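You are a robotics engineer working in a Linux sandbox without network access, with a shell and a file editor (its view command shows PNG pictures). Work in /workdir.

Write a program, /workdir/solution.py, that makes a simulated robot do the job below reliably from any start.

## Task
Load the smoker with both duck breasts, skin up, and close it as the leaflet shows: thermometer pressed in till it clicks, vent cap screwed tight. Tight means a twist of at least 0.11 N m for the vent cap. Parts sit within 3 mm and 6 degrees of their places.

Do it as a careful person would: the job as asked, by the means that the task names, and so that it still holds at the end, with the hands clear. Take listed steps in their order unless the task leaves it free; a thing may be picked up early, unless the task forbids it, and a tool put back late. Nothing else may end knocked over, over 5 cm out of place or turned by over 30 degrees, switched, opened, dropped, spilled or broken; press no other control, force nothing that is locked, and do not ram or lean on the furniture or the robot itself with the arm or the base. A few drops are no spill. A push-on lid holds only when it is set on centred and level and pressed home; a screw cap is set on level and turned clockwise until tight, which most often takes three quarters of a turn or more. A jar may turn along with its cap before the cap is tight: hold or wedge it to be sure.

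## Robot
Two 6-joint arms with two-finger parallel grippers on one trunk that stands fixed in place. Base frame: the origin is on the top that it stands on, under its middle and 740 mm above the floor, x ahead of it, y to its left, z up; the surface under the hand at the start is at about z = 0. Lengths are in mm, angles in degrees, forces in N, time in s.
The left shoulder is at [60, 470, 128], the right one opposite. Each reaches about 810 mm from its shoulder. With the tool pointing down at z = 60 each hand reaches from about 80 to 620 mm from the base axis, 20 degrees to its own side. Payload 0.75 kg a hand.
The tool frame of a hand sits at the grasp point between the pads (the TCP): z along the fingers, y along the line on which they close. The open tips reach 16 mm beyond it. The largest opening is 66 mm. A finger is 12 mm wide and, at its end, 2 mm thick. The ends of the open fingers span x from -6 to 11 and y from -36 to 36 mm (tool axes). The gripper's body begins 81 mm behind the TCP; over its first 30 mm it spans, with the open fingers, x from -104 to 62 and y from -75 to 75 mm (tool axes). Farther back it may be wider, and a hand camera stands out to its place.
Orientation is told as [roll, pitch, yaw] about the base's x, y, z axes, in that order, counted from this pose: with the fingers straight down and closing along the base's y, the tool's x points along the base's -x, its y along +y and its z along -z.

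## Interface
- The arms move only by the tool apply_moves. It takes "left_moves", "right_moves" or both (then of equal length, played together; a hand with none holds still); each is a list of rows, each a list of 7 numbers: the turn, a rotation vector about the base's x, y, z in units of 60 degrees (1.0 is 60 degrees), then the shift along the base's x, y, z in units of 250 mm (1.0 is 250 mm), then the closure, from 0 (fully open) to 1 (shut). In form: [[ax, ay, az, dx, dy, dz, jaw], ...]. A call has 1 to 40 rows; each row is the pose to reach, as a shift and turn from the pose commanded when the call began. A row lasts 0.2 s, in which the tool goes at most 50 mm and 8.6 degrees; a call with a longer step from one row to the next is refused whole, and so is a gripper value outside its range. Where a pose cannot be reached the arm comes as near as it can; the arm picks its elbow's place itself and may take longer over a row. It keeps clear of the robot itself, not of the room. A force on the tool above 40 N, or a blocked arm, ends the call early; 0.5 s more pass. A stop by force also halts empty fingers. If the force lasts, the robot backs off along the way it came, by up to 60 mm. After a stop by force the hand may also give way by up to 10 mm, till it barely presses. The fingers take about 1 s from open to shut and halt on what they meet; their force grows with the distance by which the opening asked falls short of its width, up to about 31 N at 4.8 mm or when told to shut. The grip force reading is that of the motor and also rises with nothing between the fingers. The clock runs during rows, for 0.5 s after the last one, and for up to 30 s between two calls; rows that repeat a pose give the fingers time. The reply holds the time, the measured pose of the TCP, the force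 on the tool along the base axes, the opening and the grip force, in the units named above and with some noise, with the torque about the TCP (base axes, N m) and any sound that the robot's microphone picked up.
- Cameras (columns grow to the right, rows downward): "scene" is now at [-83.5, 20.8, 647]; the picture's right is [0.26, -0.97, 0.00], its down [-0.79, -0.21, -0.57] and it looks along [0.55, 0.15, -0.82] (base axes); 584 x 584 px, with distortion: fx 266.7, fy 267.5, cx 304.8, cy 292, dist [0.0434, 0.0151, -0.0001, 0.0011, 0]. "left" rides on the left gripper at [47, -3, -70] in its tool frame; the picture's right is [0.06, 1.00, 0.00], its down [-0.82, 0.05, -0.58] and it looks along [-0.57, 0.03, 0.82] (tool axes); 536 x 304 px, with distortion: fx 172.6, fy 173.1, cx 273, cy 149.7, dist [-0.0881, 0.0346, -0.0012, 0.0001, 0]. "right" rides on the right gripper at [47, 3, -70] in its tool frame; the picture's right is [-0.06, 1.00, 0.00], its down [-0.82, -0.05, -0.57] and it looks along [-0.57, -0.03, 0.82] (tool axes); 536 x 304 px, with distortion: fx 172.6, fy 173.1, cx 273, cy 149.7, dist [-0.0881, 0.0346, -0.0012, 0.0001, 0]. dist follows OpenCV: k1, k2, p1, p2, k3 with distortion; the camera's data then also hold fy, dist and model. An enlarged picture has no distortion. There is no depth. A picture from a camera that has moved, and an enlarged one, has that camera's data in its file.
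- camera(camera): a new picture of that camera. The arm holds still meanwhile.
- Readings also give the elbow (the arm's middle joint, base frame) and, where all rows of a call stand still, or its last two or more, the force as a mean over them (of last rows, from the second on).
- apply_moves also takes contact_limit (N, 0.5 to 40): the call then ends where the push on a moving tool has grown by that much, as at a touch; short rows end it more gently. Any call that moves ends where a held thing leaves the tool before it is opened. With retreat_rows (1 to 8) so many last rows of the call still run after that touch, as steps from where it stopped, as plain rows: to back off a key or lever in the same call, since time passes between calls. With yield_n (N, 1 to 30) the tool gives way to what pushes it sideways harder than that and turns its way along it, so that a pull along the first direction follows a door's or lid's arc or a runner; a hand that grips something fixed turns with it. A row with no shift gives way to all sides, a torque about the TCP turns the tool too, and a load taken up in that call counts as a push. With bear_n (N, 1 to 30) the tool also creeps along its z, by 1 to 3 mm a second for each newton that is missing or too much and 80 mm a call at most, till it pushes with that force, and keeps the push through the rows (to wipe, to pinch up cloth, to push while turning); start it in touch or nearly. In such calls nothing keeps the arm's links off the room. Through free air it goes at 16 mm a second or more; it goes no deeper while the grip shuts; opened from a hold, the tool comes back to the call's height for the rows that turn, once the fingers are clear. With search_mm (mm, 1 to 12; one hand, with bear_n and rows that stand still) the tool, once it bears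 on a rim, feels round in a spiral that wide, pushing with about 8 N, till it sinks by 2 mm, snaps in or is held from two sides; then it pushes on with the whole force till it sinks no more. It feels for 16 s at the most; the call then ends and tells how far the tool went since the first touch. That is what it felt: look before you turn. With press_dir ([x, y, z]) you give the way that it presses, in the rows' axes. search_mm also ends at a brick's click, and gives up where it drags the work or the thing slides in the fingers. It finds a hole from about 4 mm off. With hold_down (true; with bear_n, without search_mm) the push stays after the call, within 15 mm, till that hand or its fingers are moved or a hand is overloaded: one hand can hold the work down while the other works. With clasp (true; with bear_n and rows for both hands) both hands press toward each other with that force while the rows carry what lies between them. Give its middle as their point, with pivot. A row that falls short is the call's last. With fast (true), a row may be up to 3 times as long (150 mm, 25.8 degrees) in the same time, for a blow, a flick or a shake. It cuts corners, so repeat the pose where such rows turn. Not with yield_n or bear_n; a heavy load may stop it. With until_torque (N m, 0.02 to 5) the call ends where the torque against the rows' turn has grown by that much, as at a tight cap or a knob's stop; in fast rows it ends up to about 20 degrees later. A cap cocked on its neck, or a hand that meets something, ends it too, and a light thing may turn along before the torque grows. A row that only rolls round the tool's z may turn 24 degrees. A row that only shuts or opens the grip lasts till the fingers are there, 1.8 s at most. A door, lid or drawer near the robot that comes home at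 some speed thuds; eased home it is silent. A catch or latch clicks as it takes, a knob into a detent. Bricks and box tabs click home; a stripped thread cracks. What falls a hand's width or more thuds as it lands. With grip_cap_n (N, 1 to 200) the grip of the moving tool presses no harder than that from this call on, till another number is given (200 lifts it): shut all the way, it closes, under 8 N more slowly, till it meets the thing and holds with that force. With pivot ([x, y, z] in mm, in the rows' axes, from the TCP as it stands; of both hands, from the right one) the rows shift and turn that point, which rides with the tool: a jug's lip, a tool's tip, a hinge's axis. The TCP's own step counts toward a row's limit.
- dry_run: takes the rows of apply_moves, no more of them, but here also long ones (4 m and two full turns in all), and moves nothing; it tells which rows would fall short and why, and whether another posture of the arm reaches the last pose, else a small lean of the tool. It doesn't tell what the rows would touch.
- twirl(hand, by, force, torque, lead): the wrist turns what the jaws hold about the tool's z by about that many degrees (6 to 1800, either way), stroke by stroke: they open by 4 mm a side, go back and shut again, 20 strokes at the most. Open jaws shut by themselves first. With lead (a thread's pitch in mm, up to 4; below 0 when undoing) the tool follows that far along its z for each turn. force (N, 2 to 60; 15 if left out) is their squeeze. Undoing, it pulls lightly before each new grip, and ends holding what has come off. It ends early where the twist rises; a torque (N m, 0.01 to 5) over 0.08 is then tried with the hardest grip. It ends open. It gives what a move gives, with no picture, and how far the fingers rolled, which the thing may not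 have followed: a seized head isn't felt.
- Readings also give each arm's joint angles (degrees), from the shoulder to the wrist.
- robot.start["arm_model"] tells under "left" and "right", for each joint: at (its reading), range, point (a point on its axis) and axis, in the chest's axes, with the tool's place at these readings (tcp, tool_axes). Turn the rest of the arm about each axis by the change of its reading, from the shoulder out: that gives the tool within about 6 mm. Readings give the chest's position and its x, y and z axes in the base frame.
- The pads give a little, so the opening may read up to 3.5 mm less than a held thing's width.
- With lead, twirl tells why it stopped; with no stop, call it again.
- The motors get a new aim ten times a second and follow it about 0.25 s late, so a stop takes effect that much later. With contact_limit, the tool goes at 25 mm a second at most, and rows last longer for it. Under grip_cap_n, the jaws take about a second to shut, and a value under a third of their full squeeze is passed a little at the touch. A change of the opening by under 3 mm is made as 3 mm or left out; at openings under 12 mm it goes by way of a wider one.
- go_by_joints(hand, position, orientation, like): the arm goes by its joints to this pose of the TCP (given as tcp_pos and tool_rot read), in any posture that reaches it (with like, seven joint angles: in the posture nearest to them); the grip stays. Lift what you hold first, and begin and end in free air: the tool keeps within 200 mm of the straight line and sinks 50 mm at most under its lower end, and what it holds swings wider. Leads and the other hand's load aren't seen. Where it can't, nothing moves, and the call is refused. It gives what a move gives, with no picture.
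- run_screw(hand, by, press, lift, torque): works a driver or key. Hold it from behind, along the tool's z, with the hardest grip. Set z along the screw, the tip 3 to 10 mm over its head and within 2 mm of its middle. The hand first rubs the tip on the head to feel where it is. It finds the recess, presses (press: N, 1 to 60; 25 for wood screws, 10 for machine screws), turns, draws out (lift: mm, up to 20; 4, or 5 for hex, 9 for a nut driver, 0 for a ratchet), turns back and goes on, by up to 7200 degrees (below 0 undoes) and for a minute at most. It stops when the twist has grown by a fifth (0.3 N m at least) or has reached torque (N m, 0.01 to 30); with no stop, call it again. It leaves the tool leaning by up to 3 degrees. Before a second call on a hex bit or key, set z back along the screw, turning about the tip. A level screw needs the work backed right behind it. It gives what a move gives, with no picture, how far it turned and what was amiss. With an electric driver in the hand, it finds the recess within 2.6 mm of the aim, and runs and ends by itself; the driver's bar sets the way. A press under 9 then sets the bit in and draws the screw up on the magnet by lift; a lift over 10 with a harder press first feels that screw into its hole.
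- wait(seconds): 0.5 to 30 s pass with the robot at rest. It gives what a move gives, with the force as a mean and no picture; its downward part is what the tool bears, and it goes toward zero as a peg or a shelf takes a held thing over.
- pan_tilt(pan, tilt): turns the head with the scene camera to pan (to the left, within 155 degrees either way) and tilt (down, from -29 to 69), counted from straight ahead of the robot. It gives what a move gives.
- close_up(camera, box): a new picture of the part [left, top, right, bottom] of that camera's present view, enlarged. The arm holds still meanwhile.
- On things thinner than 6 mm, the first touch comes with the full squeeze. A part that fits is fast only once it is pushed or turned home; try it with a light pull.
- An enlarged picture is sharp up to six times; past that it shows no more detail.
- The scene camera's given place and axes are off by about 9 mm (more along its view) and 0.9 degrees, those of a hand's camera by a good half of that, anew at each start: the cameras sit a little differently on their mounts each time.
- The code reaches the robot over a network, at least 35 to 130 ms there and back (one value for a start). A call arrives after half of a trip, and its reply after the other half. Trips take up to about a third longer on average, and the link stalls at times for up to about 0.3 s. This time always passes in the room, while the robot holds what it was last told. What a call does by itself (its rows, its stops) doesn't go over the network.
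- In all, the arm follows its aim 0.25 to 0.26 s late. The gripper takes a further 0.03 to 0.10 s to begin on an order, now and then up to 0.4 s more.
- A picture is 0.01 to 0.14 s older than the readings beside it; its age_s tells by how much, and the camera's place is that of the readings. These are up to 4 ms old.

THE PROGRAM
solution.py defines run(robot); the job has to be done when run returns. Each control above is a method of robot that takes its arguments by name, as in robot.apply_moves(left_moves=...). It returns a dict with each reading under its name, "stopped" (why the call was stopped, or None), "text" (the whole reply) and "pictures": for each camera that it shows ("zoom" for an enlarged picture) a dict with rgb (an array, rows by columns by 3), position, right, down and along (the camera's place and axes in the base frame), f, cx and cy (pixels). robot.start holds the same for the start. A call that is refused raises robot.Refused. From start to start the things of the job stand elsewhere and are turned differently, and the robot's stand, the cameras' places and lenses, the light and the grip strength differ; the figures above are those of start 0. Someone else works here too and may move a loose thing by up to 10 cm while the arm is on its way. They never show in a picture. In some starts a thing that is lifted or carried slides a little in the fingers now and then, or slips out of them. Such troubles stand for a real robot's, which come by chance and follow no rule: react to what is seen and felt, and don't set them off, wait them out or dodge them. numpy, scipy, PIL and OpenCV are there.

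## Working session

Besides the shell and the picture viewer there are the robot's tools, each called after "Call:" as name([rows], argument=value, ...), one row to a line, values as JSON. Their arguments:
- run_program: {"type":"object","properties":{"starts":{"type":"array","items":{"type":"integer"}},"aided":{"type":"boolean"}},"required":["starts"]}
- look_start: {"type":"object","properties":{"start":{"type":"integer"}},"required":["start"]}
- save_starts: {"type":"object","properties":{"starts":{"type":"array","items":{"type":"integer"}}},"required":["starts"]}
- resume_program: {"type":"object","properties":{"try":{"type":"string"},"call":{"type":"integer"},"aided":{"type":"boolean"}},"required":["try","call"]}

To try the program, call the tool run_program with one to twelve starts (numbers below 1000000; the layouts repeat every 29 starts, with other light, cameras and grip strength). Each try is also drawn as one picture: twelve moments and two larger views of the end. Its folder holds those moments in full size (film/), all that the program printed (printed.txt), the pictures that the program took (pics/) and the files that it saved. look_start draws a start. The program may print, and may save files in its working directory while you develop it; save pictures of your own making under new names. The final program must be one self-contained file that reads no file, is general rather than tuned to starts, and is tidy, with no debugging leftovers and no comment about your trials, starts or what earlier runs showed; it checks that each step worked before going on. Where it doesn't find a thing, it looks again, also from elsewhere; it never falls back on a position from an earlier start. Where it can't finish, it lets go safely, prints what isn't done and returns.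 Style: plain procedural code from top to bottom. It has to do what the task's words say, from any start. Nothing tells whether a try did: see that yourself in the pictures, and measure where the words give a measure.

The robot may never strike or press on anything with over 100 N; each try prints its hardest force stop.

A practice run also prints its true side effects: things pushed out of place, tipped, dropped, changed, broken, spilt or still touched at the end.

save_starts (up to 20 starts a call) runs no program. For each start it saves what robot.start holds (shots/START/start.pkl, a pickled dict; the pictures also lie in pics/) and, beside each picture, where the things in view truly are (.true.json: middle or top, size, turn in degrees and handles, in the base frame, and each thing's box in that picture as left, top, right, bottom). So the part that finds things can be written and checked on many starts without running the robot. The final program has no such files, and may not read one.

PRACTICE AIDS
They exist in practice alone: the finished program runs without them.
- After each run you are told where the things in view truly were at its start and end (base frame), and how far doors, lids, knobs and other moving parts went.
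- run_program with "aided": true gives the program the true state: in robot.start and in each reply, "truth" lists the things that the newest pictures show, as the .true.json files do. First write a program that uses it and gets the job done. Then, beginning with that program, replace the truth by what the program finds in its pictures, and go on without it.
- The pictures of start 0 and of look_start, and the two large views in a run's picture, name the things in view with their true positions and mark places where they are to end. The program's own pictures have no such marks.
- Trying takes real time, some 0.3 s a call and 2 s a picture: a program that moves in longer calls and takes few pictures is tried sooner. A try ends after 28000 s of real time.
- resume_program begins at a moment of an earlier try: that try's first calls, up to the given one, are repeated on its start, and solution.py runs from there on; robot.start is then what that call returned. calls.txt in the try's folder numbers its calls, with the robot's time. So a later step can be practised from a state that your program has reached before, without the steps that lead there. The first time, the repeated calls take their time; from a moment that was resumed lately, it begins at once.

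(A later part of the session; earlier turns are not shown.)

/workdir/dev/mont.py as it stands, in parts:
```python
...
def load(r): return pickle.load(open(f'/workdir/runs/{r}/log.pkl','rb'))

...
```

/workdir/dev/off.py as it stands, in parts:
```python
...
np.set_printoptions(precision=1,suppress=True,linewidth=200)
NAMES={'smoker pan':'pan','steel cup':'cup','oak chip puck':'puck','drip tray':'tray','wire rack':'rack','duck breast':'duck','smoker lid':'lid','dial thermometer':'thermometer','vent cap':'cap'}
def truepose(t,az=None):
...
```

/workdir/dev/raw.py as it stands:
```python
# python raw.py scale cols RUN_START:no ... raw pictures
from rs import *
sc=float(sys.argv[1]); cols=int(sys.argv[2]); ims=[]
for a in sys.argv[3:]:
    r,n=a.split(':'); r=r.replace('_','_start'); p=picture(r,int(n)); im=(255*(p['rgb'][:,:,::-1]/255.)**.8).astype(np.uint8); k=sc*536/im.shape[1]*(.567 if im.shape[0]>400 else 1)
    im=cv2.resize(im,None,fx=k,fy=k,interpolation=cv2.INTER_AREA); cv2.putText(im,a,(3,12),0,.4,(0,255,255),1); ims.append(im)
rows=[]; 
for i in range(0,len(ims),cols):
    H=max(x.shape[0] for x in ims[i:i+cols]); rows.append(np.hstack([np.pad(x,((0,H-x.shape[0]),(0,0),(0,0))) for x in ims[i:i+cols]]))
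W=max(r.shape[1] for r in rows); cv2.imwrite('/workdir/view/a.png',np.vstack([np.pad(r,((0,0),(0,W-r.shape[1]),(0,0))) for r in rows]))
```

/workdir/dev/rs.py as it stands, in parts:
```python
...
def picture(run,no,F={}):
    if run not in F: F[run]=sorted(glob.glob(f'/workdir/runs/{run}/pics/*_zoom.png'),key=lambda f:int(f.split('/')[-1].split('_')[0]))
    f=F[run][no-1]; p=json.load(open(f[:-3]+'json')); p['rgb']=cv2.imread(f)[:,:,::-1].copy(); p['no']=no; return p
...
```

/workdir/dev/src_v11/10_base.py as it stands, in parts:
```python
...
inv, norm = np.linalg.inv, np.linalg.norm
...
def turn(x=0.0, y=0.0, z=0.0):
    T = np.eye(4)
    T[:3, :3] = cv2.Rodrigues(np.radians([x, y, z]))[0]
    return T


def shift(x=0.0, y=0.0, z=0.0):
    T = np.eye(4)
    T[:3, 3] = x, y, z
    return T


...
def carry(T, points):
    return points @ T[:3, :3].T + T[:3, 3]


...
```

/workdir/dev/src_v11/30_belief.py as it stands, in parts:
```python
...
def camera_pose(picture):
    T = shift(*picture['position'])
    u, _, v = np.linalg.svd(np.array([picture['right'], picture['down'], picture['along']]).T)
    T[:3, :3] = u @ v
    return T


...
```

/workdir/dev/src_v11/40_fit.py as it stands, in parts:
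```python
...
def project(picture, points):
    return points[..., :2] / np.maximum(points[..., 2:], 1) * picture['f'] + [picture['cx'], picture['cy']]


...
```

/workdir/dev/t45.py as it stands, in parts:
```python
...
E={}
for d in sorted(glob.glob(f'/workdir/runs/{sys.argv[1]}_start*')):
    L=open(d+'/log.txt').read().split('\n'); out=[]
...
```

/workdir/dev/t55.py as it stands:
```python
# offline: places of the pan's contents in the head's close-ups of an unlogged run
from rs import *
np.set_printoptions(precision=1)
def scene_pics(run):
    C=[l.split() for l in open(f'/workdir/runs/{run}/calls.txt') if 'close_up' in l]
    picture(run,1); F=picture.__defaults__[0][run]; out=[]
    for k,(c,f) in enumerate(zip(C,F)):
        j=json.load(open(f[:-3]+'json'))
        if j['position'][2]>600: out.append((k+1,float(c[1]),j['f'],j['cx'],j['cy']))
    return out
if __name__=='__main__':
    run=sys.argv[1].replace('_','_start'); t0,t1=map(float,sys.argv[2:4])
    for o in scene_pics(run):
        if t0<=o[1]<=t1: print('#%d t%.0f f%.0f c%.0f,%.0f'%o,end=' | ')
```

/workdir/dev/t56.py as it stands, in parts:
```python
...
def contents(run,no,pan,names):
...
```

View /workdir/view/a.png

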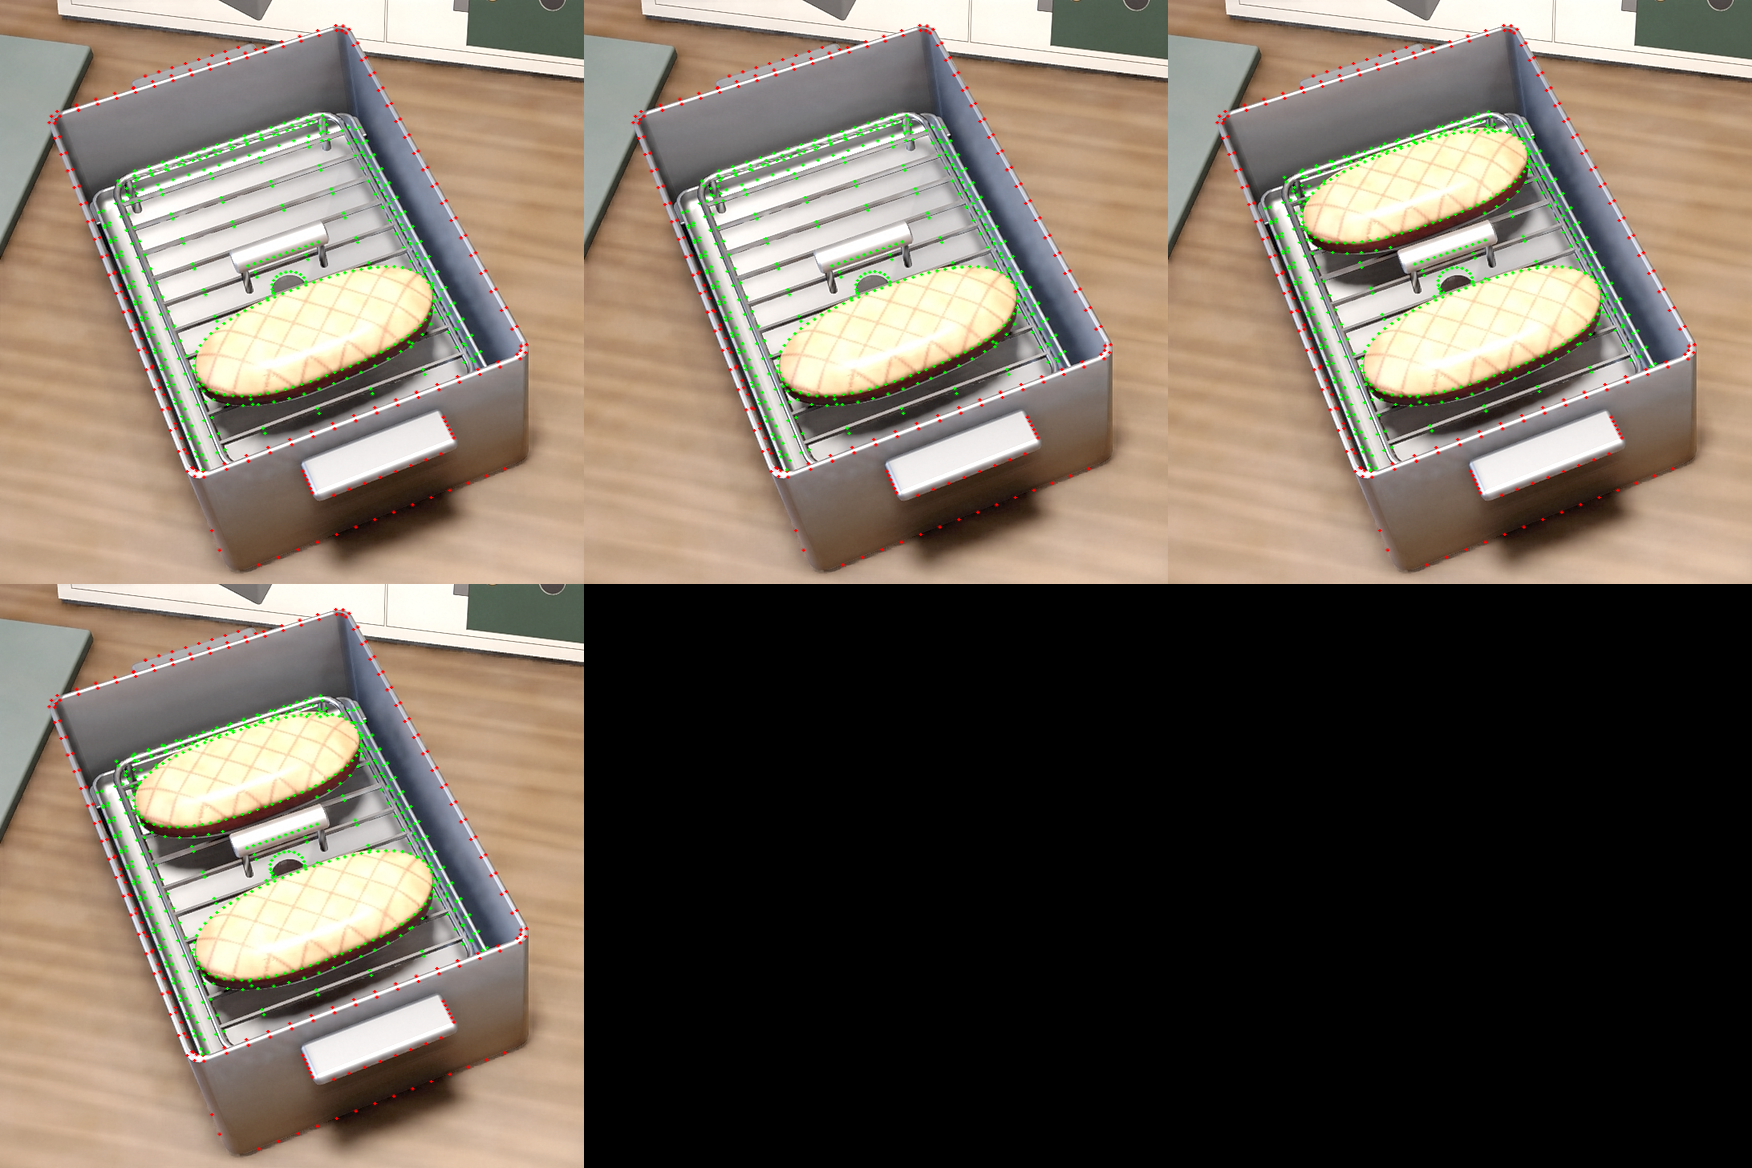

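```bash
cd /workdir/dev; cat > t57.py <<'E'
# offline: the last head close-up of the open pan of each run, with fits of its contents
from t56 import *
from t55 import scene_pics
import io,contextlib
ims=[]
for run in sorted(glob.glob(f'/workdir/runs/{sys.argv[1]}_start*')):
    run=run.split('/')[-1]; s=int(run.split('start')[1])
    tr=json.load(open(f'/workdir/shots/{s%29}/pics/000_scene.true.json')); tr=tr if isinstance(tr,list) else tr.get('things',tr)
    t=[x for x in tr if x['name']=='smoker pan'][0]; pan=shift(*t['centre'][:2])@turn(z=(t['yaw']+90)%180-90)
    good=[]
    for no,tt,f,cx,cy in scene_pics(run):
        if f<1000: continue
        p=picture(run,no); T=inv(camera_pose(p))@pan
        u=project(p,carry(T,np.array([[0,0,50.]])))[0]
        if norm(u-292)>110: continue
        px=project(p,carry(T,np.array([[x,y,85.] for x in(-50,50) for y in(-20,0,20)]))).astype(int)
        if (px<0).any() or (px>583).any(): continue
        c=p['rgb'][px[:,1],px[:,0]].astype(float)
        if (c[:,0]>150).all() and (c[:,0]-c[:,2]>22).all(): good.append(no)
    print(s,good[-6:],end=' ')
    if good:
        contents(run,good[-1],pan,['tray','rack','duckA','duckB']); im=picture(run,good[-1])['rgb'][:,:,::-1].copy(); cv2.putText(im,str(s),(5,30),0,1,(0,255,255),2); ims.append(cv2.resize(im,(390,390),interpolation=cv2.INTER_AREA))
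    else: print()
while len(ims)%4: ims.append(0*ims[0])
cv2.imwrite('/workdir/view/a.png',np.vstack([np.hstack(ims[i:i+4]) for i in range(0,len(ims),4)]))
E
python t57.py 043
```

```text
459 [240, 241, 242, 243, 244, 245] #245 pan q0.72 [337.2 -20.9] -13.4 | tray [ 2.4 -0.8] -0.2 q0.69 | rack [-0.2 -2.2] -0.6 q0.70 | duckA [-0.3 -1.5] 0.9 q0.61 | duckB [-0.3 -0.8] 0.3 q0.63
460 [] 
461 [391, 392, 393, 394, 395, 396] #396 pan q0.70 [378.1  26.1] -7.6 | tray [-0.3  0.2] 0.2 q0.69 | rack [-2.7 -0.2] -0.1 q0.63 | duckA [-0.5  1.1] 1.4 q0.54 | duckB [ 0.2 -0.8] 1.2 q0.60
462 [] 
463 [196, 197, 198, 199, 200, 201] #201 pan q0.69 [313.2 -50.7] -17.1 | tray [ 0.1 -0.3] 0.0 q0.65 | rack [ 0.3 -0.1] -0.5 q0.65 | duckA [ 0.2 -1.1] 1.4 q0.57 | duckB [ 1.5 -0.6] 1.4 q0.62
466 [305, 306, 307, 308, 309, 310] #310 pan q0.75 [377.7  77.3] -89.5 | tray [-0.6  0.5] 0.0 q0.68 | rack [ 0.4 -0.6] -0.1 q0.75 | duckA [-0.3  0.9] 1.4 q0.72 | duckB [ 0.7 -0.8] 1.1 q0.69
469 [] 
470 [506, 507, 508, 509, 510, 511] #511 pan q0.67 [329.5 211.8] 34.4 | tray [1.7 0.5] 0.0 q0.66 | rack [-1.6  0.7] -0.2 q0.67 | duckA [-1.5  0.4] 1.7 q0.54 | duckB [-2.1  1.4] 1.8 q0.64
474 [223, 224, 225, 226, 227, 228] #228 pan q0.69 [321.6 -23.8] -12.7 | tray [-0.4 -0.5] -0.5 q0.65 | rack [-1.7  0.2] -0.4 q0.72 | duckA [-0.1 -0.2] 0.7 q0.59 | duckB [ 0.7 -0.6] 0.4 q0.61
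479 [234, 235, 236, 237, 238, 239] #239 pan q0.66 [322.7 213.2] -89.3 | tray [0.5 1.7] -0.0 q0.68 | rack [-1.   1.5] 0.1 q0.65 | duckA [-1.   0.7] 0.9 q0.63 | duckB [-0.2  0.3] 1.9 q0.73
483 [213, 214, 215, 216, 217, 218] #218 pan q0.76 [309.   18.5] -89.2 | tray [1.  1.6] -0.0 q0.61 | rack [1.4 0.9] -0.2 q0.82 | duckA [ 0.9 -0.3] 2.3 q0.67 | duckB [0.3 1. ] 1.4 q0.70
485 [] 
```

View /workdir/view/a.png

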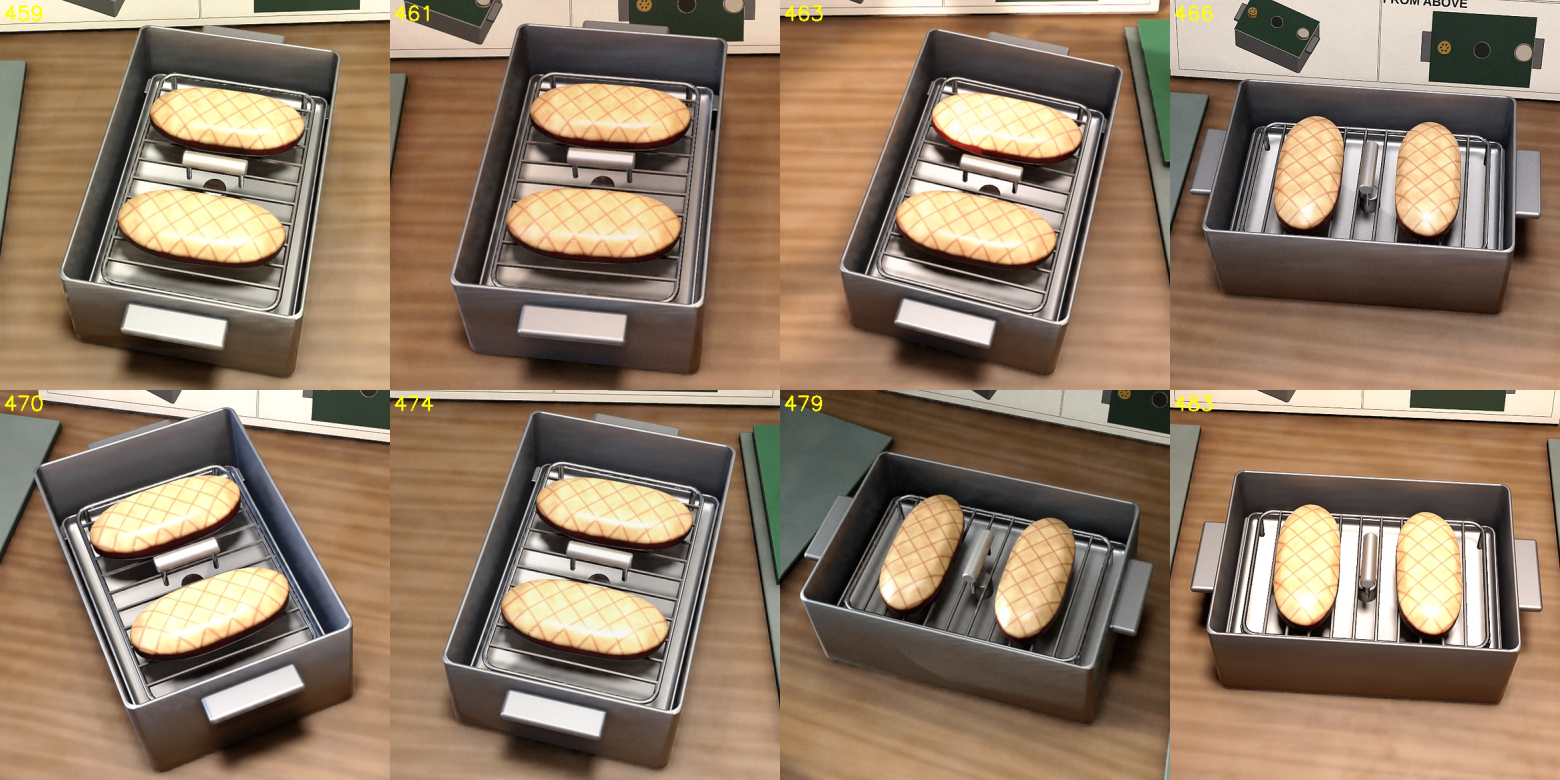

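```bash
cd /workdir/dev; for s in 460 462 469 485 474; do echo "== $s"; python - $s <<'E'
import sys
from t55 import *
run='043_start'+sys.argv[1]; last=None; out=[]
for no,t,f,cx,cy in scene_pics(run):
    if 1000<f<1620:
        key=(round(f/25),round(cx/40),round(cy/40))
        if key==last and no==out[-1][1]+1: out[-1][1]=no
        else: out.append([no,no,t,f,cx,cy])
        last=key
print(' | '.join('#%d-%d t%.0f f%.0f c%.0f,%.0f'%tuple(o) for o in out if o[1]>o[0]))
E
done; python - <<'E'
import json
for s in (460,462,469,485,474):
    tr=json.load(open(f'/workdir/shots/{s%29}/pics/000_scene.true.json')); tr=tr if isinstance(tr,list) else tr.get('things',tr)
    print(s,[(x['centre'],x['yaw']) for x in tr if x['name']=='smoker pan'])
E
```

```text
== 460
#116-118 t212 f1393 c270,319 | #152-153 t237 f1405 c928,511 | #178-183 t297 f1393 c270,319 | #224-226 t378 f1393 c270,319 | #256-261 t426 f1393 c270,319 | #302-305 t489 f1393 c270,319 | #329-337 t537 f1393 c270,319
== 462
#133-135 t275 f1260 c245,369 | #165-170 t330 f1260 c245,369 | #196-201 t375 f1260 c245,369 | #225-227 t424 f1260 c245,369 | #241-243 t429 f1260 c245,369 | #261-269 t468 f1260 c245,369
== 469
#133-134 t290 f1296 c588,198 | #156-158 t362 f1382 c137,624 | #196-201 t453 f1382 c137,624 | #227-232 t505 f1383 c137,627 | #256-264 t545 f1383 c137,627
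== 485
#108-110 t191 f1281 c380,141 | #141-146 t244 f1281 c380,141 | #174-176 t320 f1281 c380,141 | #191-193 t325 f1281 c380,141 | #209-214 t358 f1281 c380,141 | #248-256 t450 f1281 c380,141
== 474
#132-134 t246 f1412 c230,392 | #162-167 t297 f1412 c230,392 | #191-196 t334 f1412 c230,392 | #220-228 t370 f1412 c230,392
460 [([326.0, 85.0, 47.0], -175.0)]
462 [([314.0, 27.0, 47.0], -88.0)]
469 [([324.0, -90.0, 47.0], -1.0)]
485 [([308.0, 120.0, 47.0], -90.0)]
474 [([315.0, -21.0, 47.0], 168.0)]
```

```bash
cd /workdir/dev; cat > t58.py <<'E'
from t56 import *
ims=[]
for s,no,pan in ((460,337,(326,85,5)),(462,269,(314,27,-88)),(469,264,None),(485,256,(308,120,-90))):
    run=f'043_start{s}'; p=picture(run,no)
    if pan is None:
        C=camera_pose(p); d=C[:3,:3]@np.r_[(292-p['cx'])/p['f'],(292-p['cy'])/p['f'],1]; m=C[:3,3]+d*(45-C[2,3])/d[2]; pan=(m[0],m[1],-1); print(pan)
    ims.append(cv2.resize(contents(run,no,shift(*pan[:2])@turn(z=pan[2]),['tray','rack','duckA','duckB']),(450,450),interpolation=cv2.INTER_AREA))
for no,n in ((132,['tray']),(134,['tray']),(162,['tray','rack']),(167,['tray','rack'])):
    ims.append(cv2.resize(contents('043_start474',no,shift(315,-21)@turn(z=-12),n),(450,450),interpolation=cv2.INTER_AREA))
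cv2.imwrite('/workdir/view/a.png',np.vstack([np.hstack(ims[i:i+4]) for i in range(0,len(ims),4)]))
E
python t58.py
```

```text
#337 pan q0.67 [348.3  99.5] 5.8 | tray [-2.5 -0.1] 0.4 q0.63 | rack [-1.3 -0.1] 0.3 q0.62 | duckA [-0.6 -0.3] 2.9 q0.62 | duckB [1.8 0.5] 2.7 q0.67
#269 pan q0.79 [321.2  33.5] -87.4 | tray [1.  2.6] 0.2 q0.56 | rack [1.7 0.3] 0.2 q0.82 | duckA [ 0.7 -0.1] 2.0 q0.63 | duckB [-0.3 -1.4] 1.1 q0.70
(np.float64(328.82303976107977), np.float64(-100.68125473646526), -1)
#264 pan q0.67 [321.6 -88.3] -1.9 | tray [-1.4 -1.2] -0.2 q0.61 | rack [1.4 0.3] -0.1 q0.67 | duckA [-0.9 -0.6] 1.7 q0.59 | duckB [-0.4 -0. ] 1.3 q0.65
#256 pan q0.76 [316.3 125.1] -89.6 | tray [0.9 0.7] 0.1 q0.62 | rack [0.9 0.3] -0.2 q0.72 | duckA [-0.2 -0.5] 1.6 q0.70 | duckB [ 1.8 -0.5] 1.5 q0.67
#132 pan q0.72 [320.1 -23.6] -12.7 | tray [-0.6 -0.5] -0.4 q0.70
#134 pan q0.71 [320.1 -23.6] -12.7 | tray [-0.5 -0.5] -0.4 q0.70
#162 pan q0.70 [320.3 -23.6] -12.7 | tray [-0.2 -0.5] -0.5 q0.68 | rack [ 1.  -0.1] -0.4 q0.65
#167 pan q0.70 [320.3 -23.6] -12.7 | tray [-0.2 -0.4] -0.5 q0.68 | rack [ 1.  -0.1] -0.4 q0.65
```

View /workdir/view/a.png

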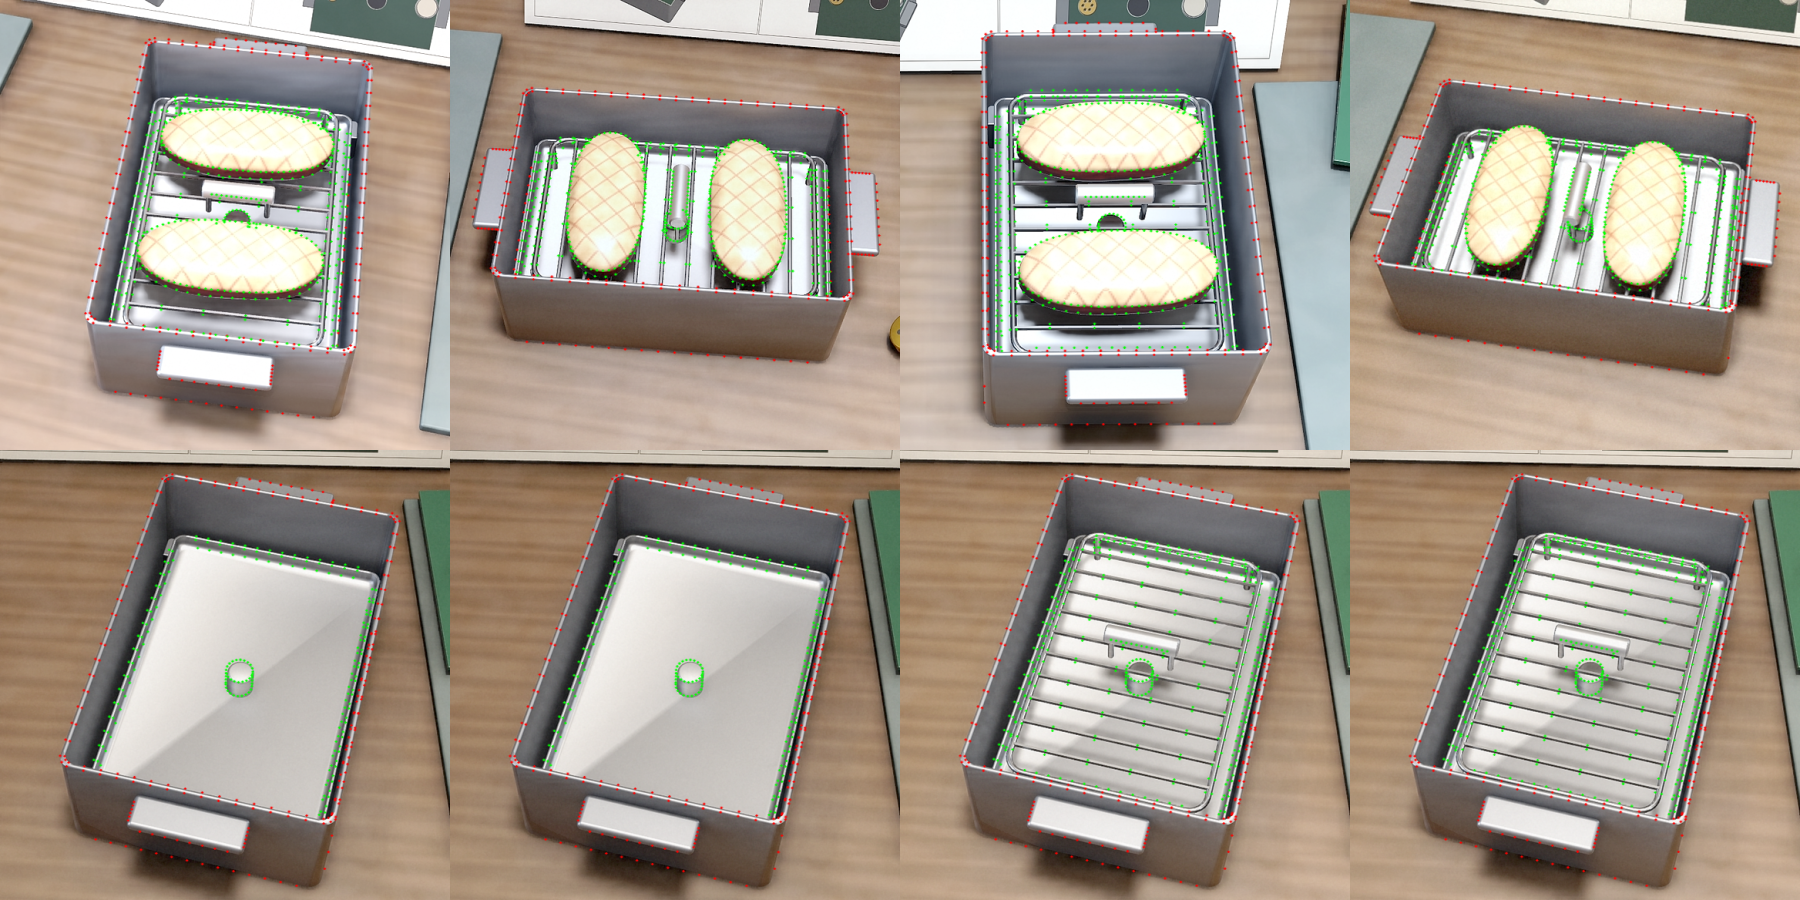

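```bash
cd /workdir/dev; cat > t59.py <<'E'
import glob,json,numpy as np
np.set_printoptions(precision=0,suppress=True,linewidth=200)
for d in sorted(sum((glob.glob(f'/workdir/runs/{p}_start*') for p in ('028','030','038')),[])):
    F=sorted(glob.glob(d+'/truth_*.json'),key=lambda f:int(f.split('_')[-1][:-5])); seq=[]
    for f in F:
        T={}
        for t in json.load(open(f)): T.setdefault(t['name'],t)
        if 'smoker pan' not in T: continue
        p=np.array(T['smoker pan']['centre'][:2]); s='P%d,%d'%tuple(p)
        on=False
        for n,k,z in (('drip tray','t',41),('wire rack','r',62),('smoker lid','L',107)):
            if n in T and abs(T[n]['centre'][2]-z)<2 and np.linalg.norm(T[n]['centre'][:2]-p)<9: s+=' %s%d,%d'%(k,*(T[n]['centre'][:2]-p)); on|=k=='r'
        if on and (not seq or seq[-1]!=s): seq.append(s)
    print(d.split('/')[-1],' | '.join(seq))
E
python t59.py | cut -c1-230
```

```text
028_start319 P319,218 t0,-1 r1,-2 | P319,218 t0,-1 r1,-2 L1,0
028_start321 P386,74 t0,-1 r0,-1 | P386,74 t0,-1 r0,-1 L1,0 | P386,74 t0,-1 r0,-1 L0,0 | P386,74 t0,-1 r0,-1 L1,0 | P386,74 t0,-1 r0,0 L0,0 | P386,74 t0,0 r0,0 L-1,1
028_start322 P348,236 t0,0 r-1,-1 | P348,236 t0,0 r0,-1
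028_start324 P324,-90 t2,1 r-1,0 | P324,-90 t2,1 r-1,0 L0,0 | P324,-90 t2,1 r-1,0 L1,1 | P324,-90 t2,1 r-1,0 L0,1 | P324,-90 t2,1 r-1,0 L-1,-1
028_start325 P337,217 t-1,0 r0,0 | P337,217 t-2,0 r-1,0 | P337,217 t-2,0 r-1,-1 | P337,217 t-2,0 r-1,-1 L0,-1 | P337,217 t-1,0 r-1,-1 L1,-1 | P337,218 t-2,0 r-2,-1 L0,1
028_start328 P317,215 t-1,-1 r0,-1 | P317,215 t-1,-1 r0,-1 L0,0 | P317,215 t-1,-1 r0,-1 L0,-1
028_start329 P315,-21 t1,-2 r0,-1 | P315,-21 t1,-2 r-3,-3 | P315,-21 t1,-2 r0,-1 | P315,-21 t1,-2 r0,-1 L1,0 | P315,-21 t1,-2 r0,-1 L-1,0
028_start334 P308,220 t0,-2 r1,-2 | P308,220 t0,-2 r1,-2 L1,1 | P308,220 t0,-2 r1,-2 L0,0
028_start336 P370,66 t2,-1 r1,0 | P370,66 t2,-1 r1,0 L0,-2 | P370,66 t2,-1 r1,0 L0,-1 | P370,66 t2,0 r1,0 L0,1
028_start339 P343,71 t-2,0 r-1,0 | P343,71 t-2,0 r-1,0 L1,0
028_start344 P326,85 t1,0 r-1,-1 | P326,85 t1,0 r-1,-1 L0,1 | P326,85 t1,0 r-1,-1 L-1,1 | P326,85 t1,1 r-1,0 L0,0
028_start347 P313,-64 t-1,0 r-1,-1 | P313,-64 t-1,0 r-1,-1 L1,0 | P313,-64 t-1,0 r-1,-1 L0,0
030_start378 P325,10 t0,-1 r1,-1 | P325,10 t0,-1 r1,-1 L0,-1 | P325,10 t0,-1 r1,-1 L1,0 | P325,10 t0,-1 r1,-1 L0,0 | P325,10 t0,-1 r1,-1 L0,-1
030_start380 P348,236 t2,1 r2,0 | P348,236 t2,1 r1,0 | P348,236 t2,1 r1,0 L0,1 | P348,236 t2,1 r1,0 L1,1 | P348,237 t2,0 r0,0 L0,1
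030_start381 P333,65 t1,-1 r-1,0 | P333,65 t1,-1 r-1,0 L1,1 | P333,65 t1,-1 r-1,0 L0,0 | P333,65 t1,-1 r-1,0 L0,-1
030_start384 P352,121 t1,1 r0,0 | P352,121 t1,1 r1,1 | P352,121 t1,0 r1,1 L0,-1 | P352,122 t0,0 r1,0 L1,0
030_start385 P313,39 t1,1 r1,0 | P313,39 t1,1 r1,0 L1,1 | P313,39 t1,1 r1,0 L0,0 | P313,39 t1,1 r0,0 L1,0
030_start389 P351,14 t0,-1 r-1,0 | P351,14 t0,-1 r-1,0 L1,0 | P351,14 t0,-1 r-1,0 L-1,0
030_start391 P353,0 t0,0 r0,0 | P353,0 t0,0 r0,0 L0,1 | P352,0 t1,-1 r1,0 L0,-1
030_start395 P357,118 t-1,-1 r0,-1 | P357,118 t-1,-1 r0,-1 L0,0 | P357,118 t-1,-1 r0,-1 L0,1 | P357,118 t-1,-1 r0,-1 L0,0 | P357,118 t-1,0 r0,0 L-1,1
030_start397 P343,71 t0,1 r0,0 | P343,71 t0,1 r0,0 L0,1 | P343,71 t0,1 r0,0 L1,1 | P343,71 t0,1 r0,0 L0,0 | P342,72 t0,0 r0,0 L1,0
030_start398 P308,120 t-2,-1 r0,1 | P308,120 t-2,-1 r0,-1 | P308,120 t-2,-1 r0,-1 L-1,0 | P308,120 t-2,-1 r0,-1 L0,1 | P308,120 t-2,-1 r0,-1 L0,0 | P308,120 t-2,-1 r0,-1 L1,0
030_start400 P349,35 t1,2 r1,2 | P349,35 t1,2 r1,2 L1,0 | P349,35 t1,2 r1,2 L1,1 | P349,35 t1,2 r1,2 L0,0 | P349,36 t1,1 r1,1 L1,-1
030_start403 P371,27 t1,-1 r1,-1 | P371,27 t1,-1 r1,-1 L1,0 | P371,27 t1,-1 r1,-1 L-1,1
038_start1010 P340,-12 t0,0 r0,-1 | P340,-12 t0,0 r0,-1 L0,0 | P340,-12 t0,0 r0,-1 L-1,-1
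038_start1011 P326,85 t1,-2 r0,-2 | P326,85 t1,-2 r0,-2 L-1,0 | P326,85 t1,-2 r0,-2 L1,-1
038_start1012 P371,27 t0,-1 r0,0 | P371,27 t0,-1 r0,0 L0,1 | P371,27 t0,-1 r0,0 L0,0 | P371,28 t0,-2 r0,-1 L1,1
038_start1013 P314,27 t2,1 r1,1 | P314,27 t2,1 r1,1 L1,0 | P314,27 t2,1 r1,1 L1,1 | P314,27 t2,1 r1,1 L0,1
038_start1014 P312,-63 t1,0 r1,-1 | P312,-63 t1,0 r1,-1 L0,1 | P312,-63 t1,0 r1,-1 L1,1 | P312,-63 t1,0 r1,-1 L0,1 | P312,-63 t1,0 r1,-1 L0,-1
038_start438 P348,236 t1,-1 r0,-1 | P348,236 t1,-1 r0,-1 L0,0 | P348,236 t1,-1 r0,-2 L1,0
038_start439 P333,65 t1,1 r0,0 | P333,66 t1,0 r0,-1 L1,1
038_start449 P353,0 t0,0 r0,0 | P353,0 t0,0 r0,0 L0,1 | P353,0 t0,0 r0,0 L0,0 | P353,0 t0,0 r0,0 L-1,-1
038_start453 P357,118 t-2,-1 r-1,-1 | P357,118 t-2,-1 r-1,-1 L0,0 | P356,119 t-1,-1 r-1,-2 L-1,1
038_start455 P343,71 t0,2 r0,1 | P343,71 t0,2 r0,1 L0,1 | P343,71 t0,2 r0,1 L0,2 | P343,71 t0,2 r0,1 L1,0
```

```bash
cd /workdir/dev; python raw.py 0.75 4 043_470:39 043_470:40 043_470:41 043_470:42 043_470:44 043_470:46 043_470:48 043_470:50 043_470:117 043_470:119 043_470:121 043_470:124 043_470:126 043_470:130 043_470:152 043_470:156 043_470:159 043_470:165 043_470:171 043_470:177
```

```text
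(no output)
```

View /workdir/view/a.png

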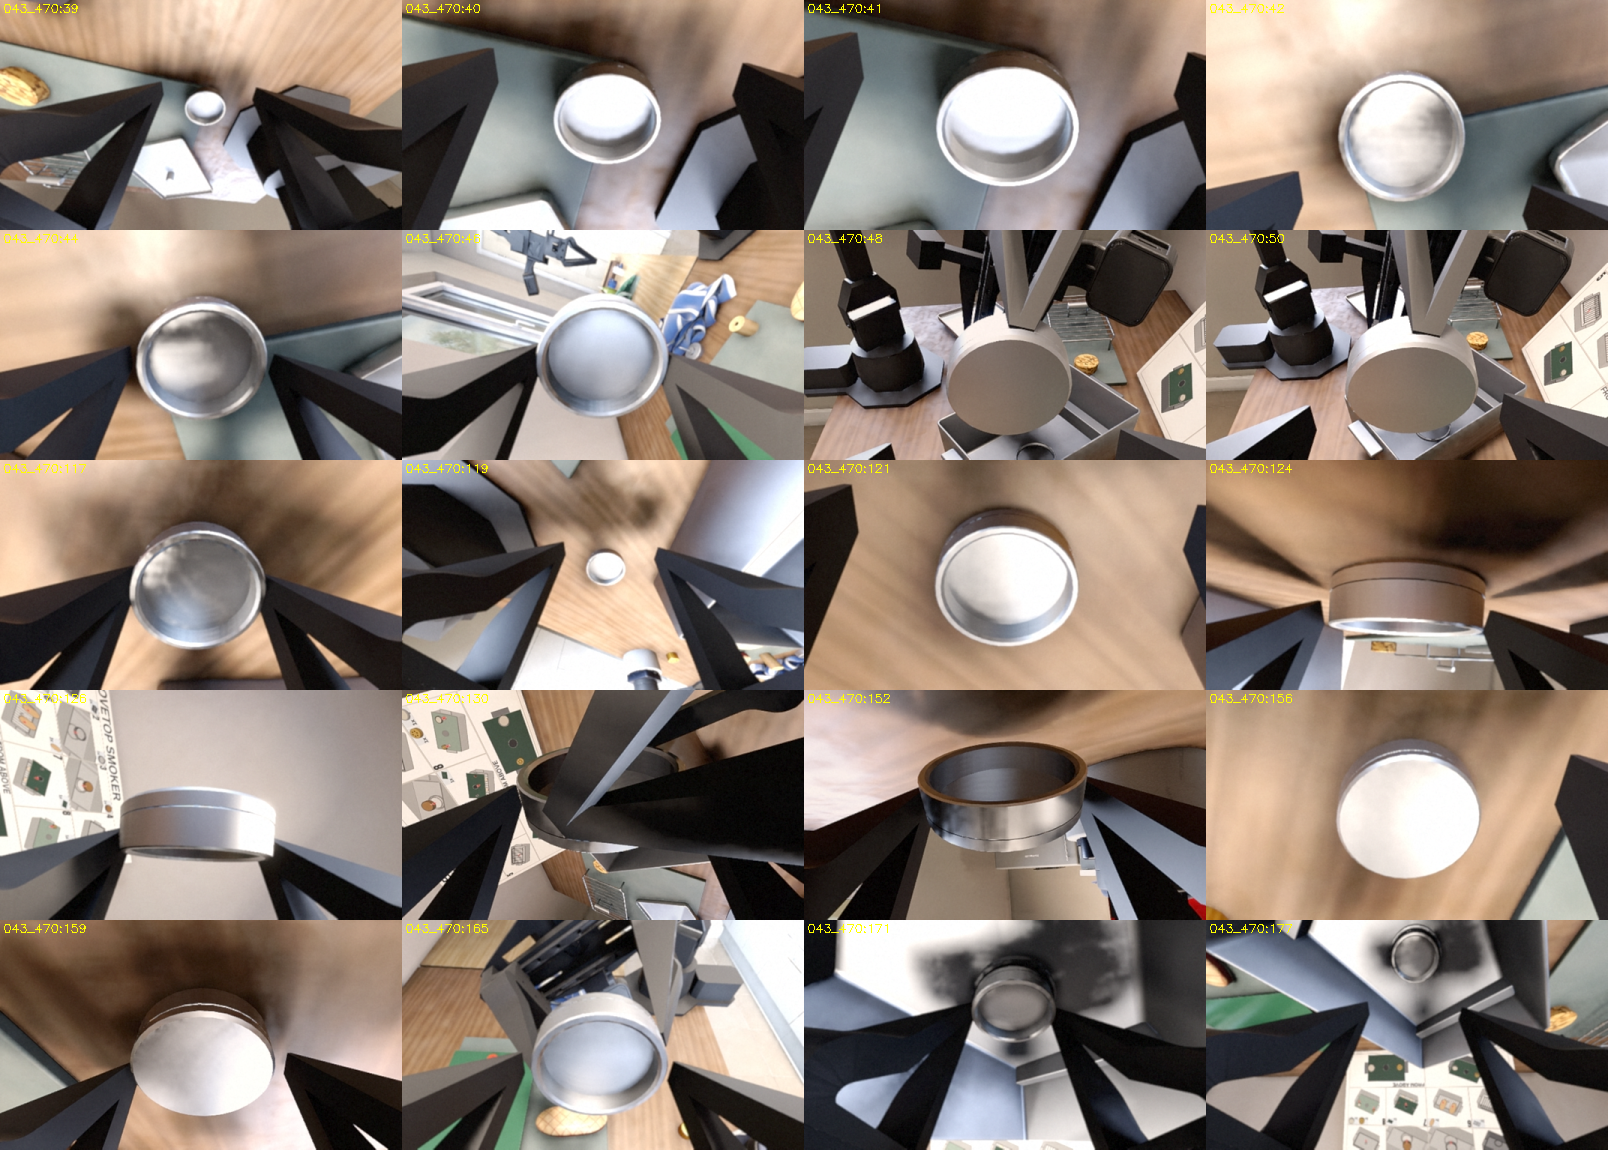

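```bash
cd /workdir/dev; cat > tl3.py <<'E'
# compact timeline: hand places rounded, with head bursts
from rs import *
for a in sys.argv[1:]:
    run=a.replace('_','_start'); C=[l.split() for l in open(f'/workdir/runs/{run}/calls.txt') if 'close_up' in l]
    picture(run,1); F=picture.__defaults__[0][run]; out=[]; burst=0; last=None
    for k,(c,f) in enumerate(zip(C,F)):
        j=json.load(open(f[:-3]+'json')); p=np.array(j['position'])
        if p[2]>600: burst+=1; continue
        if burst>3: out.append(f'[S{burst}]'); last=None
        burst=0
        if float(c[1])<62: continue
        if last is None or norm((p-last)[:2])>45: out.append(f'#{k+1}t{float(c[1]):.0f}:{p[0]/10:.0f},{p[1]/10:.0f}'); out.append(0)
        if not isinstance(out[-1],int): out.append(0)
        out[-1]+=1; last=p
    print(a,''.join(f'x{o}' if isinstance(o,int) else ' '+o for o in out),'\n')
E
python tl3.py 043_459 043_460 043_461 043_462 043_463 043_466 043_469 043_474 043_479 043_483 043_485
```

```text
043_459  [S18] #30t62:26,-1x1 [S8] #39t73:16,27x7 #46t89:31,3x5 [S9] #64t116:29,24x7 #71t132:31,3x5 [S10] #90t161:23,33x4 #94t174:32,4x8 [S12] #120t206:39,33x2 [S16] #138t224:33,36x5 #143t239:33,4x6 [S33] #186t274:24,-39x4 #190t286:28,-4x8 [S15] #219t316:21,-31x4 #223t328:37,-7x8 [S18] #255t365:38,-35x4 #259t377:34,-7x7 [S9] #281t416:25,-38x3 #284t425:19,-44x4 #288t437:39,-8x9 [S8] #312t512:9,-29x3 #315t517:13,-24x4 #319t529:23,-3x5 #329t563:29,4x6 #335t722:21,-2x1 

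043_460  [S22] [S8] #43t76:21,36x3 #46t84:25,29x4 #50t95:30,12x8 [S9] #74t132:30,33x3 #77t138:35,26x4 #81t151:30,12x6 [S10] #102t179:26,50x4 #106t192:31,13x6 [S16] #132t220:42,52x2 [S20] #154t242:34,51x4 #158t254:32,13x11 [S7] #185t306:32,13x4 #189t320:6,16x2 [S14] #206t341:30,12x12 [S16] #240t387:6,17x4 #244t402:32,13x7 [S19] #275t436:19,-24x5 #280t451:27,2x11 [S15] #315t499:15,-6x4 #319t515:36,16x6 [S18] #347t556:48,-22x4 #351t572:32,9x8 [S9] #375t625:20,-41x3 #378t637:24,-27x4 #382t652:21,2x5 #392t675:20,11x2 [S8] #402t716:23,-32x7 #409t736:35,4x7 #423t780:42,4x6 #429t945:40,14x1 

043_461  [S18] #27t67:33,9x1 #28t71:30,1x1 #29t85:31,-6x1 #30t89:27,1x1 [S8] #39t104:19,31x7 #46t120:33,7x5 [S9] #64t145:32,29x7 #71t161:33,7x5 [S10] #90t187:23,42x2 [S17] #109t206:23,35x3 [S16] #128t256:19,42x1 #129t261:23,35x4 #133t274:39,8x6 [S12] #155t304:40,40x4 #159t317:37,8x7 [S15] #186t356:20,-35x4 #190t369:31,-3x9 [S21] #227t414:32,8x13 [S23] #270t470:25,15x3 #273t482:33,3x4 #277t503:9,1x2 [S10] #290t522:35,8x12 [S15] #322t570:10,-1x4 #326t586:33,1x8 [S32] #372t625:18,-27x4 #376t640:41,-5x7 [S18] #406t685:44,-28x4 #410t707:37,5x8 [S9] #434t750:25,-40x3 #437t762:29,-43x4 #441t776:26,-6x1 #443t783:26,12x4 #447t806:42,7x7 [S8] #467t864:11,-29x7 #474t881:25,-1x12 #492t1074:30,8x1 

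043_462  [S18] [S8] #39t73:19,30x3 #42t77:23,26x4 #46t88:29,6x7 [S9] #68t122:36,28x3 #71t127:39,24x4 #75t139:29,6x6 [S10] #96t168:23,47x4 [S16] #116t221:18,30x1 #117t230:23,46x4 #121t243:28,5x7 [S12] #145t282:42,41x4 #149t293:26,2x9 [S15] #180t338:20,-25x4 #184t349:28,-2x7 [S15] #211t381:33,-35x4 #215t399:31,8x6 [S20] #245t435:27,7x11 [S18] #279t478:42,-34x4 #283t490:29,-2x5 [S9] #301t512:19,-50x3 #304t523:23,-44x3 [S11] #318t554:20,-37x3 #321t566:23,-45x4 #325t576:30,-11x8 [S8] #347t639:21,-24x3 #350t645:23,-19x4 #354t657:27,5x11 #370t841:32,16x1 

043_463  [S18] #29t62:27,-12x1 #30t66:24,-5x1 [S8] #39t77:21,24x7 #46t95:28,-1x6 [S9] #66t138:35,25x7 #73t156:27,-0x5 [S10] #92t183:28,35x4 #96t198:32,-8x7 [S12] #120t235:36,33x4 #124t249:32,-0x6 [S15] #149t278:24,-40x4 #153t290:25,-9x6 [S15] #178t316:24,-31x5 #183t329:34,-12x6 [S18] #211t364:40,-33x5 #216t382:30,-10x5 [S9] #234t410:21,-57x3 #237t423:21,-44x4 #241t436:37,-13x7 [S8] #261t500:15,-28x3 [S10] #274t524:-4,-28x3 [S10] #287t548:16,-21x3 #290t557:6,-29x4 #294t572:21,-8x7 #308t614:27,-1x6 #314t783:18,-4x1 

043_466  [S18] #30t63:27,1x1 [S8] #39t78:18,35x3 #42t83:23,31x4 #46t95:36,11x8 [S9] #70t142:36,33x3 #73t146:41,32x4 #77t158:35,10x11 [S10] #108t216:26,49x4 #112t228:35,10x8 [S23] #149t280:36,11x13 [S12] #181t326:42,46x5 #186t340:34,6x7 [S15] #213t383:31,-30x4 #217t400:40,3x6 [S15] #242t442:9,-6x4 #246t462:33,12x8 [S20] #280t504:34,11x14 [S18] #320t570:51,-33x4 #324t585:12,0x6 #333t617:36,11x5 [S9] #351t643:21,-44x3 #354t656:27,-40x4 #358t670:22,-5x1 #360t677:26,17x4 #364t700:35,3x10 #384t754:36,-7x2 [S8] #394t793:27,-38x3 #397t804:13,-34x4 #401t820:10,-2x2 #405t839:16,9x3 #408t849:8,-3x4 #412t867:36,18x9 #430t912:40,11x6 #436t1078:39,21x1 

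043_469  [S18] #28t64:22,-4x1 #29t78:27,-16x1 #30t82:24,-8x1 [S8] #39t91:31,27x3 #42t99:35,23x4 #46t109:13,11x2 #50t118:12,16x3 #53t132:12,2x4 #57t146:30,-13x5 [S9] #75t171:15,27x3 #78t179:9,23x3 [S17] #98t214:13,27x3 #101t224:18,28x4 #105t239:26,-6x6 [S10] #126t275:24,40x4 #130t288:9,15x7 #140t324:30,-9x9 [S12] #168t368:32,34x4 #172t383:31,-2x13 [S15] #211t461:26,-50x4 #215t473:27,-13x7 [S15] #242t513:9,-22x4 #246t530:37,-13x6 [S18] #274t554:41,-37x4 #278t566:31,-13x5 [S9] #296t584:20,-38x3 #299t600:19,-29x4 #303t613:37,-13x7 [S8] #323t677:12,-24x3 #326t685:3,-31x4 #330t696:21,-13x5 #340t722:28,-6x6 #346t881:19,-9x1 

043_474  [S18] [S8] #39t69:20,27x3 #42t74:22,21x3 [S18] #63t106:24,28x3 #66t117:22,21x4 #70t128:28,3x5 [S9] #88t152:34,25x3 #91t157:37,19x4 #95t168:28,3x6 [S10] #116t205:24,37x4 #120t220:30,3x7 [S12] #144t253:40,38x6 #150t268:31,4x7 [S15] #177t304:23,-27x4 #181t316:26,-5x6 [S15] #206t341:21,-35x4 #210t353:35,-8x6 [S18] #238t380:39,-29x4 #242t392:31,-6x5 [S9] #260t418:24,-54x3 #263t429:18,-45x4 #267t441:37,-8x7 [S8] #287t496:22,-29x3 #290t501:24,-23x4 #294t512:21,-4x6 #306t545:27,3x6 #312t703:18,-0x1 

043_479  [S22] [S12] #47t76:40,44x3 #50t83:41,36x4 #54t96:28,25x5 [S13] #76t122:19,43x3 #79t126:24,43x4 #83t137:28,25x5 [S14] #106t166:20,63x4 #110t178:27,24x7 [S16] #138t210:41,61x4 #142t222:26,22x8 [S19] #175t262:28,-6x4 #179t284:27,27x6 [S19] #208t314:26,-14x4 #212t326:10,3x2 #217t349:12,-1x4 #221t364:30,17x6 [S22] #253t396:37,-4x4 #257t417:27,-1x6 #266t455:26,21x5 [S13] #288t477:19,-32x7 #295t498:27,5x5 #305t527:28,15x2 [S12] #319t560:23,-8x3 #322t573:27,4x4 #326t586:27,33x5 #336t609:32,26x6 #342t772:32,35x1 

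043_483  [S18] [S8] #39t69:14,33x3 #42t74:19,29x4 #46t87:29,6x5 [S9] #64t111:26,28x3 #67t116:32,26x4 #71t128:29,6x5 [S10] #90t158:25,46x4 #94t170:28,5x10 [S12] #124t229:41,41x4 #128t242:27,2x9 [S15] #159t289:24,-34x4 #163t301:26,-2x8 [S15] #192t339:16,-19x4 #196t352:32,6x8 [S18] #228t408:43,-29x4 #232t423:29,-3x5 [S9] #250t456:24,-53x3 #253t471:21,-43x4 #257t483:28,-11x10 [S8] #283t566:23,-26x3 #286t573:27,-27x4 #290t589:28,4x11 #306t781:32,16x1 

043_485  [S18] [S8] #39t72:36,35x3 #42t77:40,33x4 #46t88:28,15x6 [S9] #66t116:21,37x3 #69t121:25,33x4 #73t133:28,15x5 [S10] #92t158:26,54x4 #96t169:27,15x7 [S12] #120t198:42,52x5 #125t214:26,11x9 [S15] #156t252:29,-16x4 #160t270:32,7x8 [S21] #195t332:26,6x4 #199t342:26,16x6 [S15] #224t365:29,-25x4 #228t386:32,7x11 [S18] #266t470:46,-26x4 #270t491:14,-19x2 #275t522:16,-13x4 #279t536:31,11x6 [S9] #299t572:23,-32x3 #302t584:12,-31x4 #306t597:25,-7x1 #308t604:25,19x4 #312t625:29,1x6 #324t653:28,5x2 [S8] #334t685:16,-16x3 #337t698:20,-2x4 #341t710:26,24x5 #351t734:32,15x6 #357t892:30,25x1 
```

```bash
cd /workdir/dev; python raw.py 0.62 5 043_461:90 043_461:91 043_461:109 043_461:110 043_461:111 043_462:96 043_462:97 043_462:98 043_462:99 043_462:117 043_462:303 043_462:304 043_462:305 043_462:306 043_462:321 043_463:261 043_463:263 043_463:274 043_463:276 043_463:289 043_469:77 043_469:78 043_469:79 043_469:80 043_469:100 043_474:41 043_474:42 043_474:43 043_474:44 043_474:65 043_470:340 043_470:342 043_470:417 043_470:418 043_470:558
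```

```text
(no output)
```

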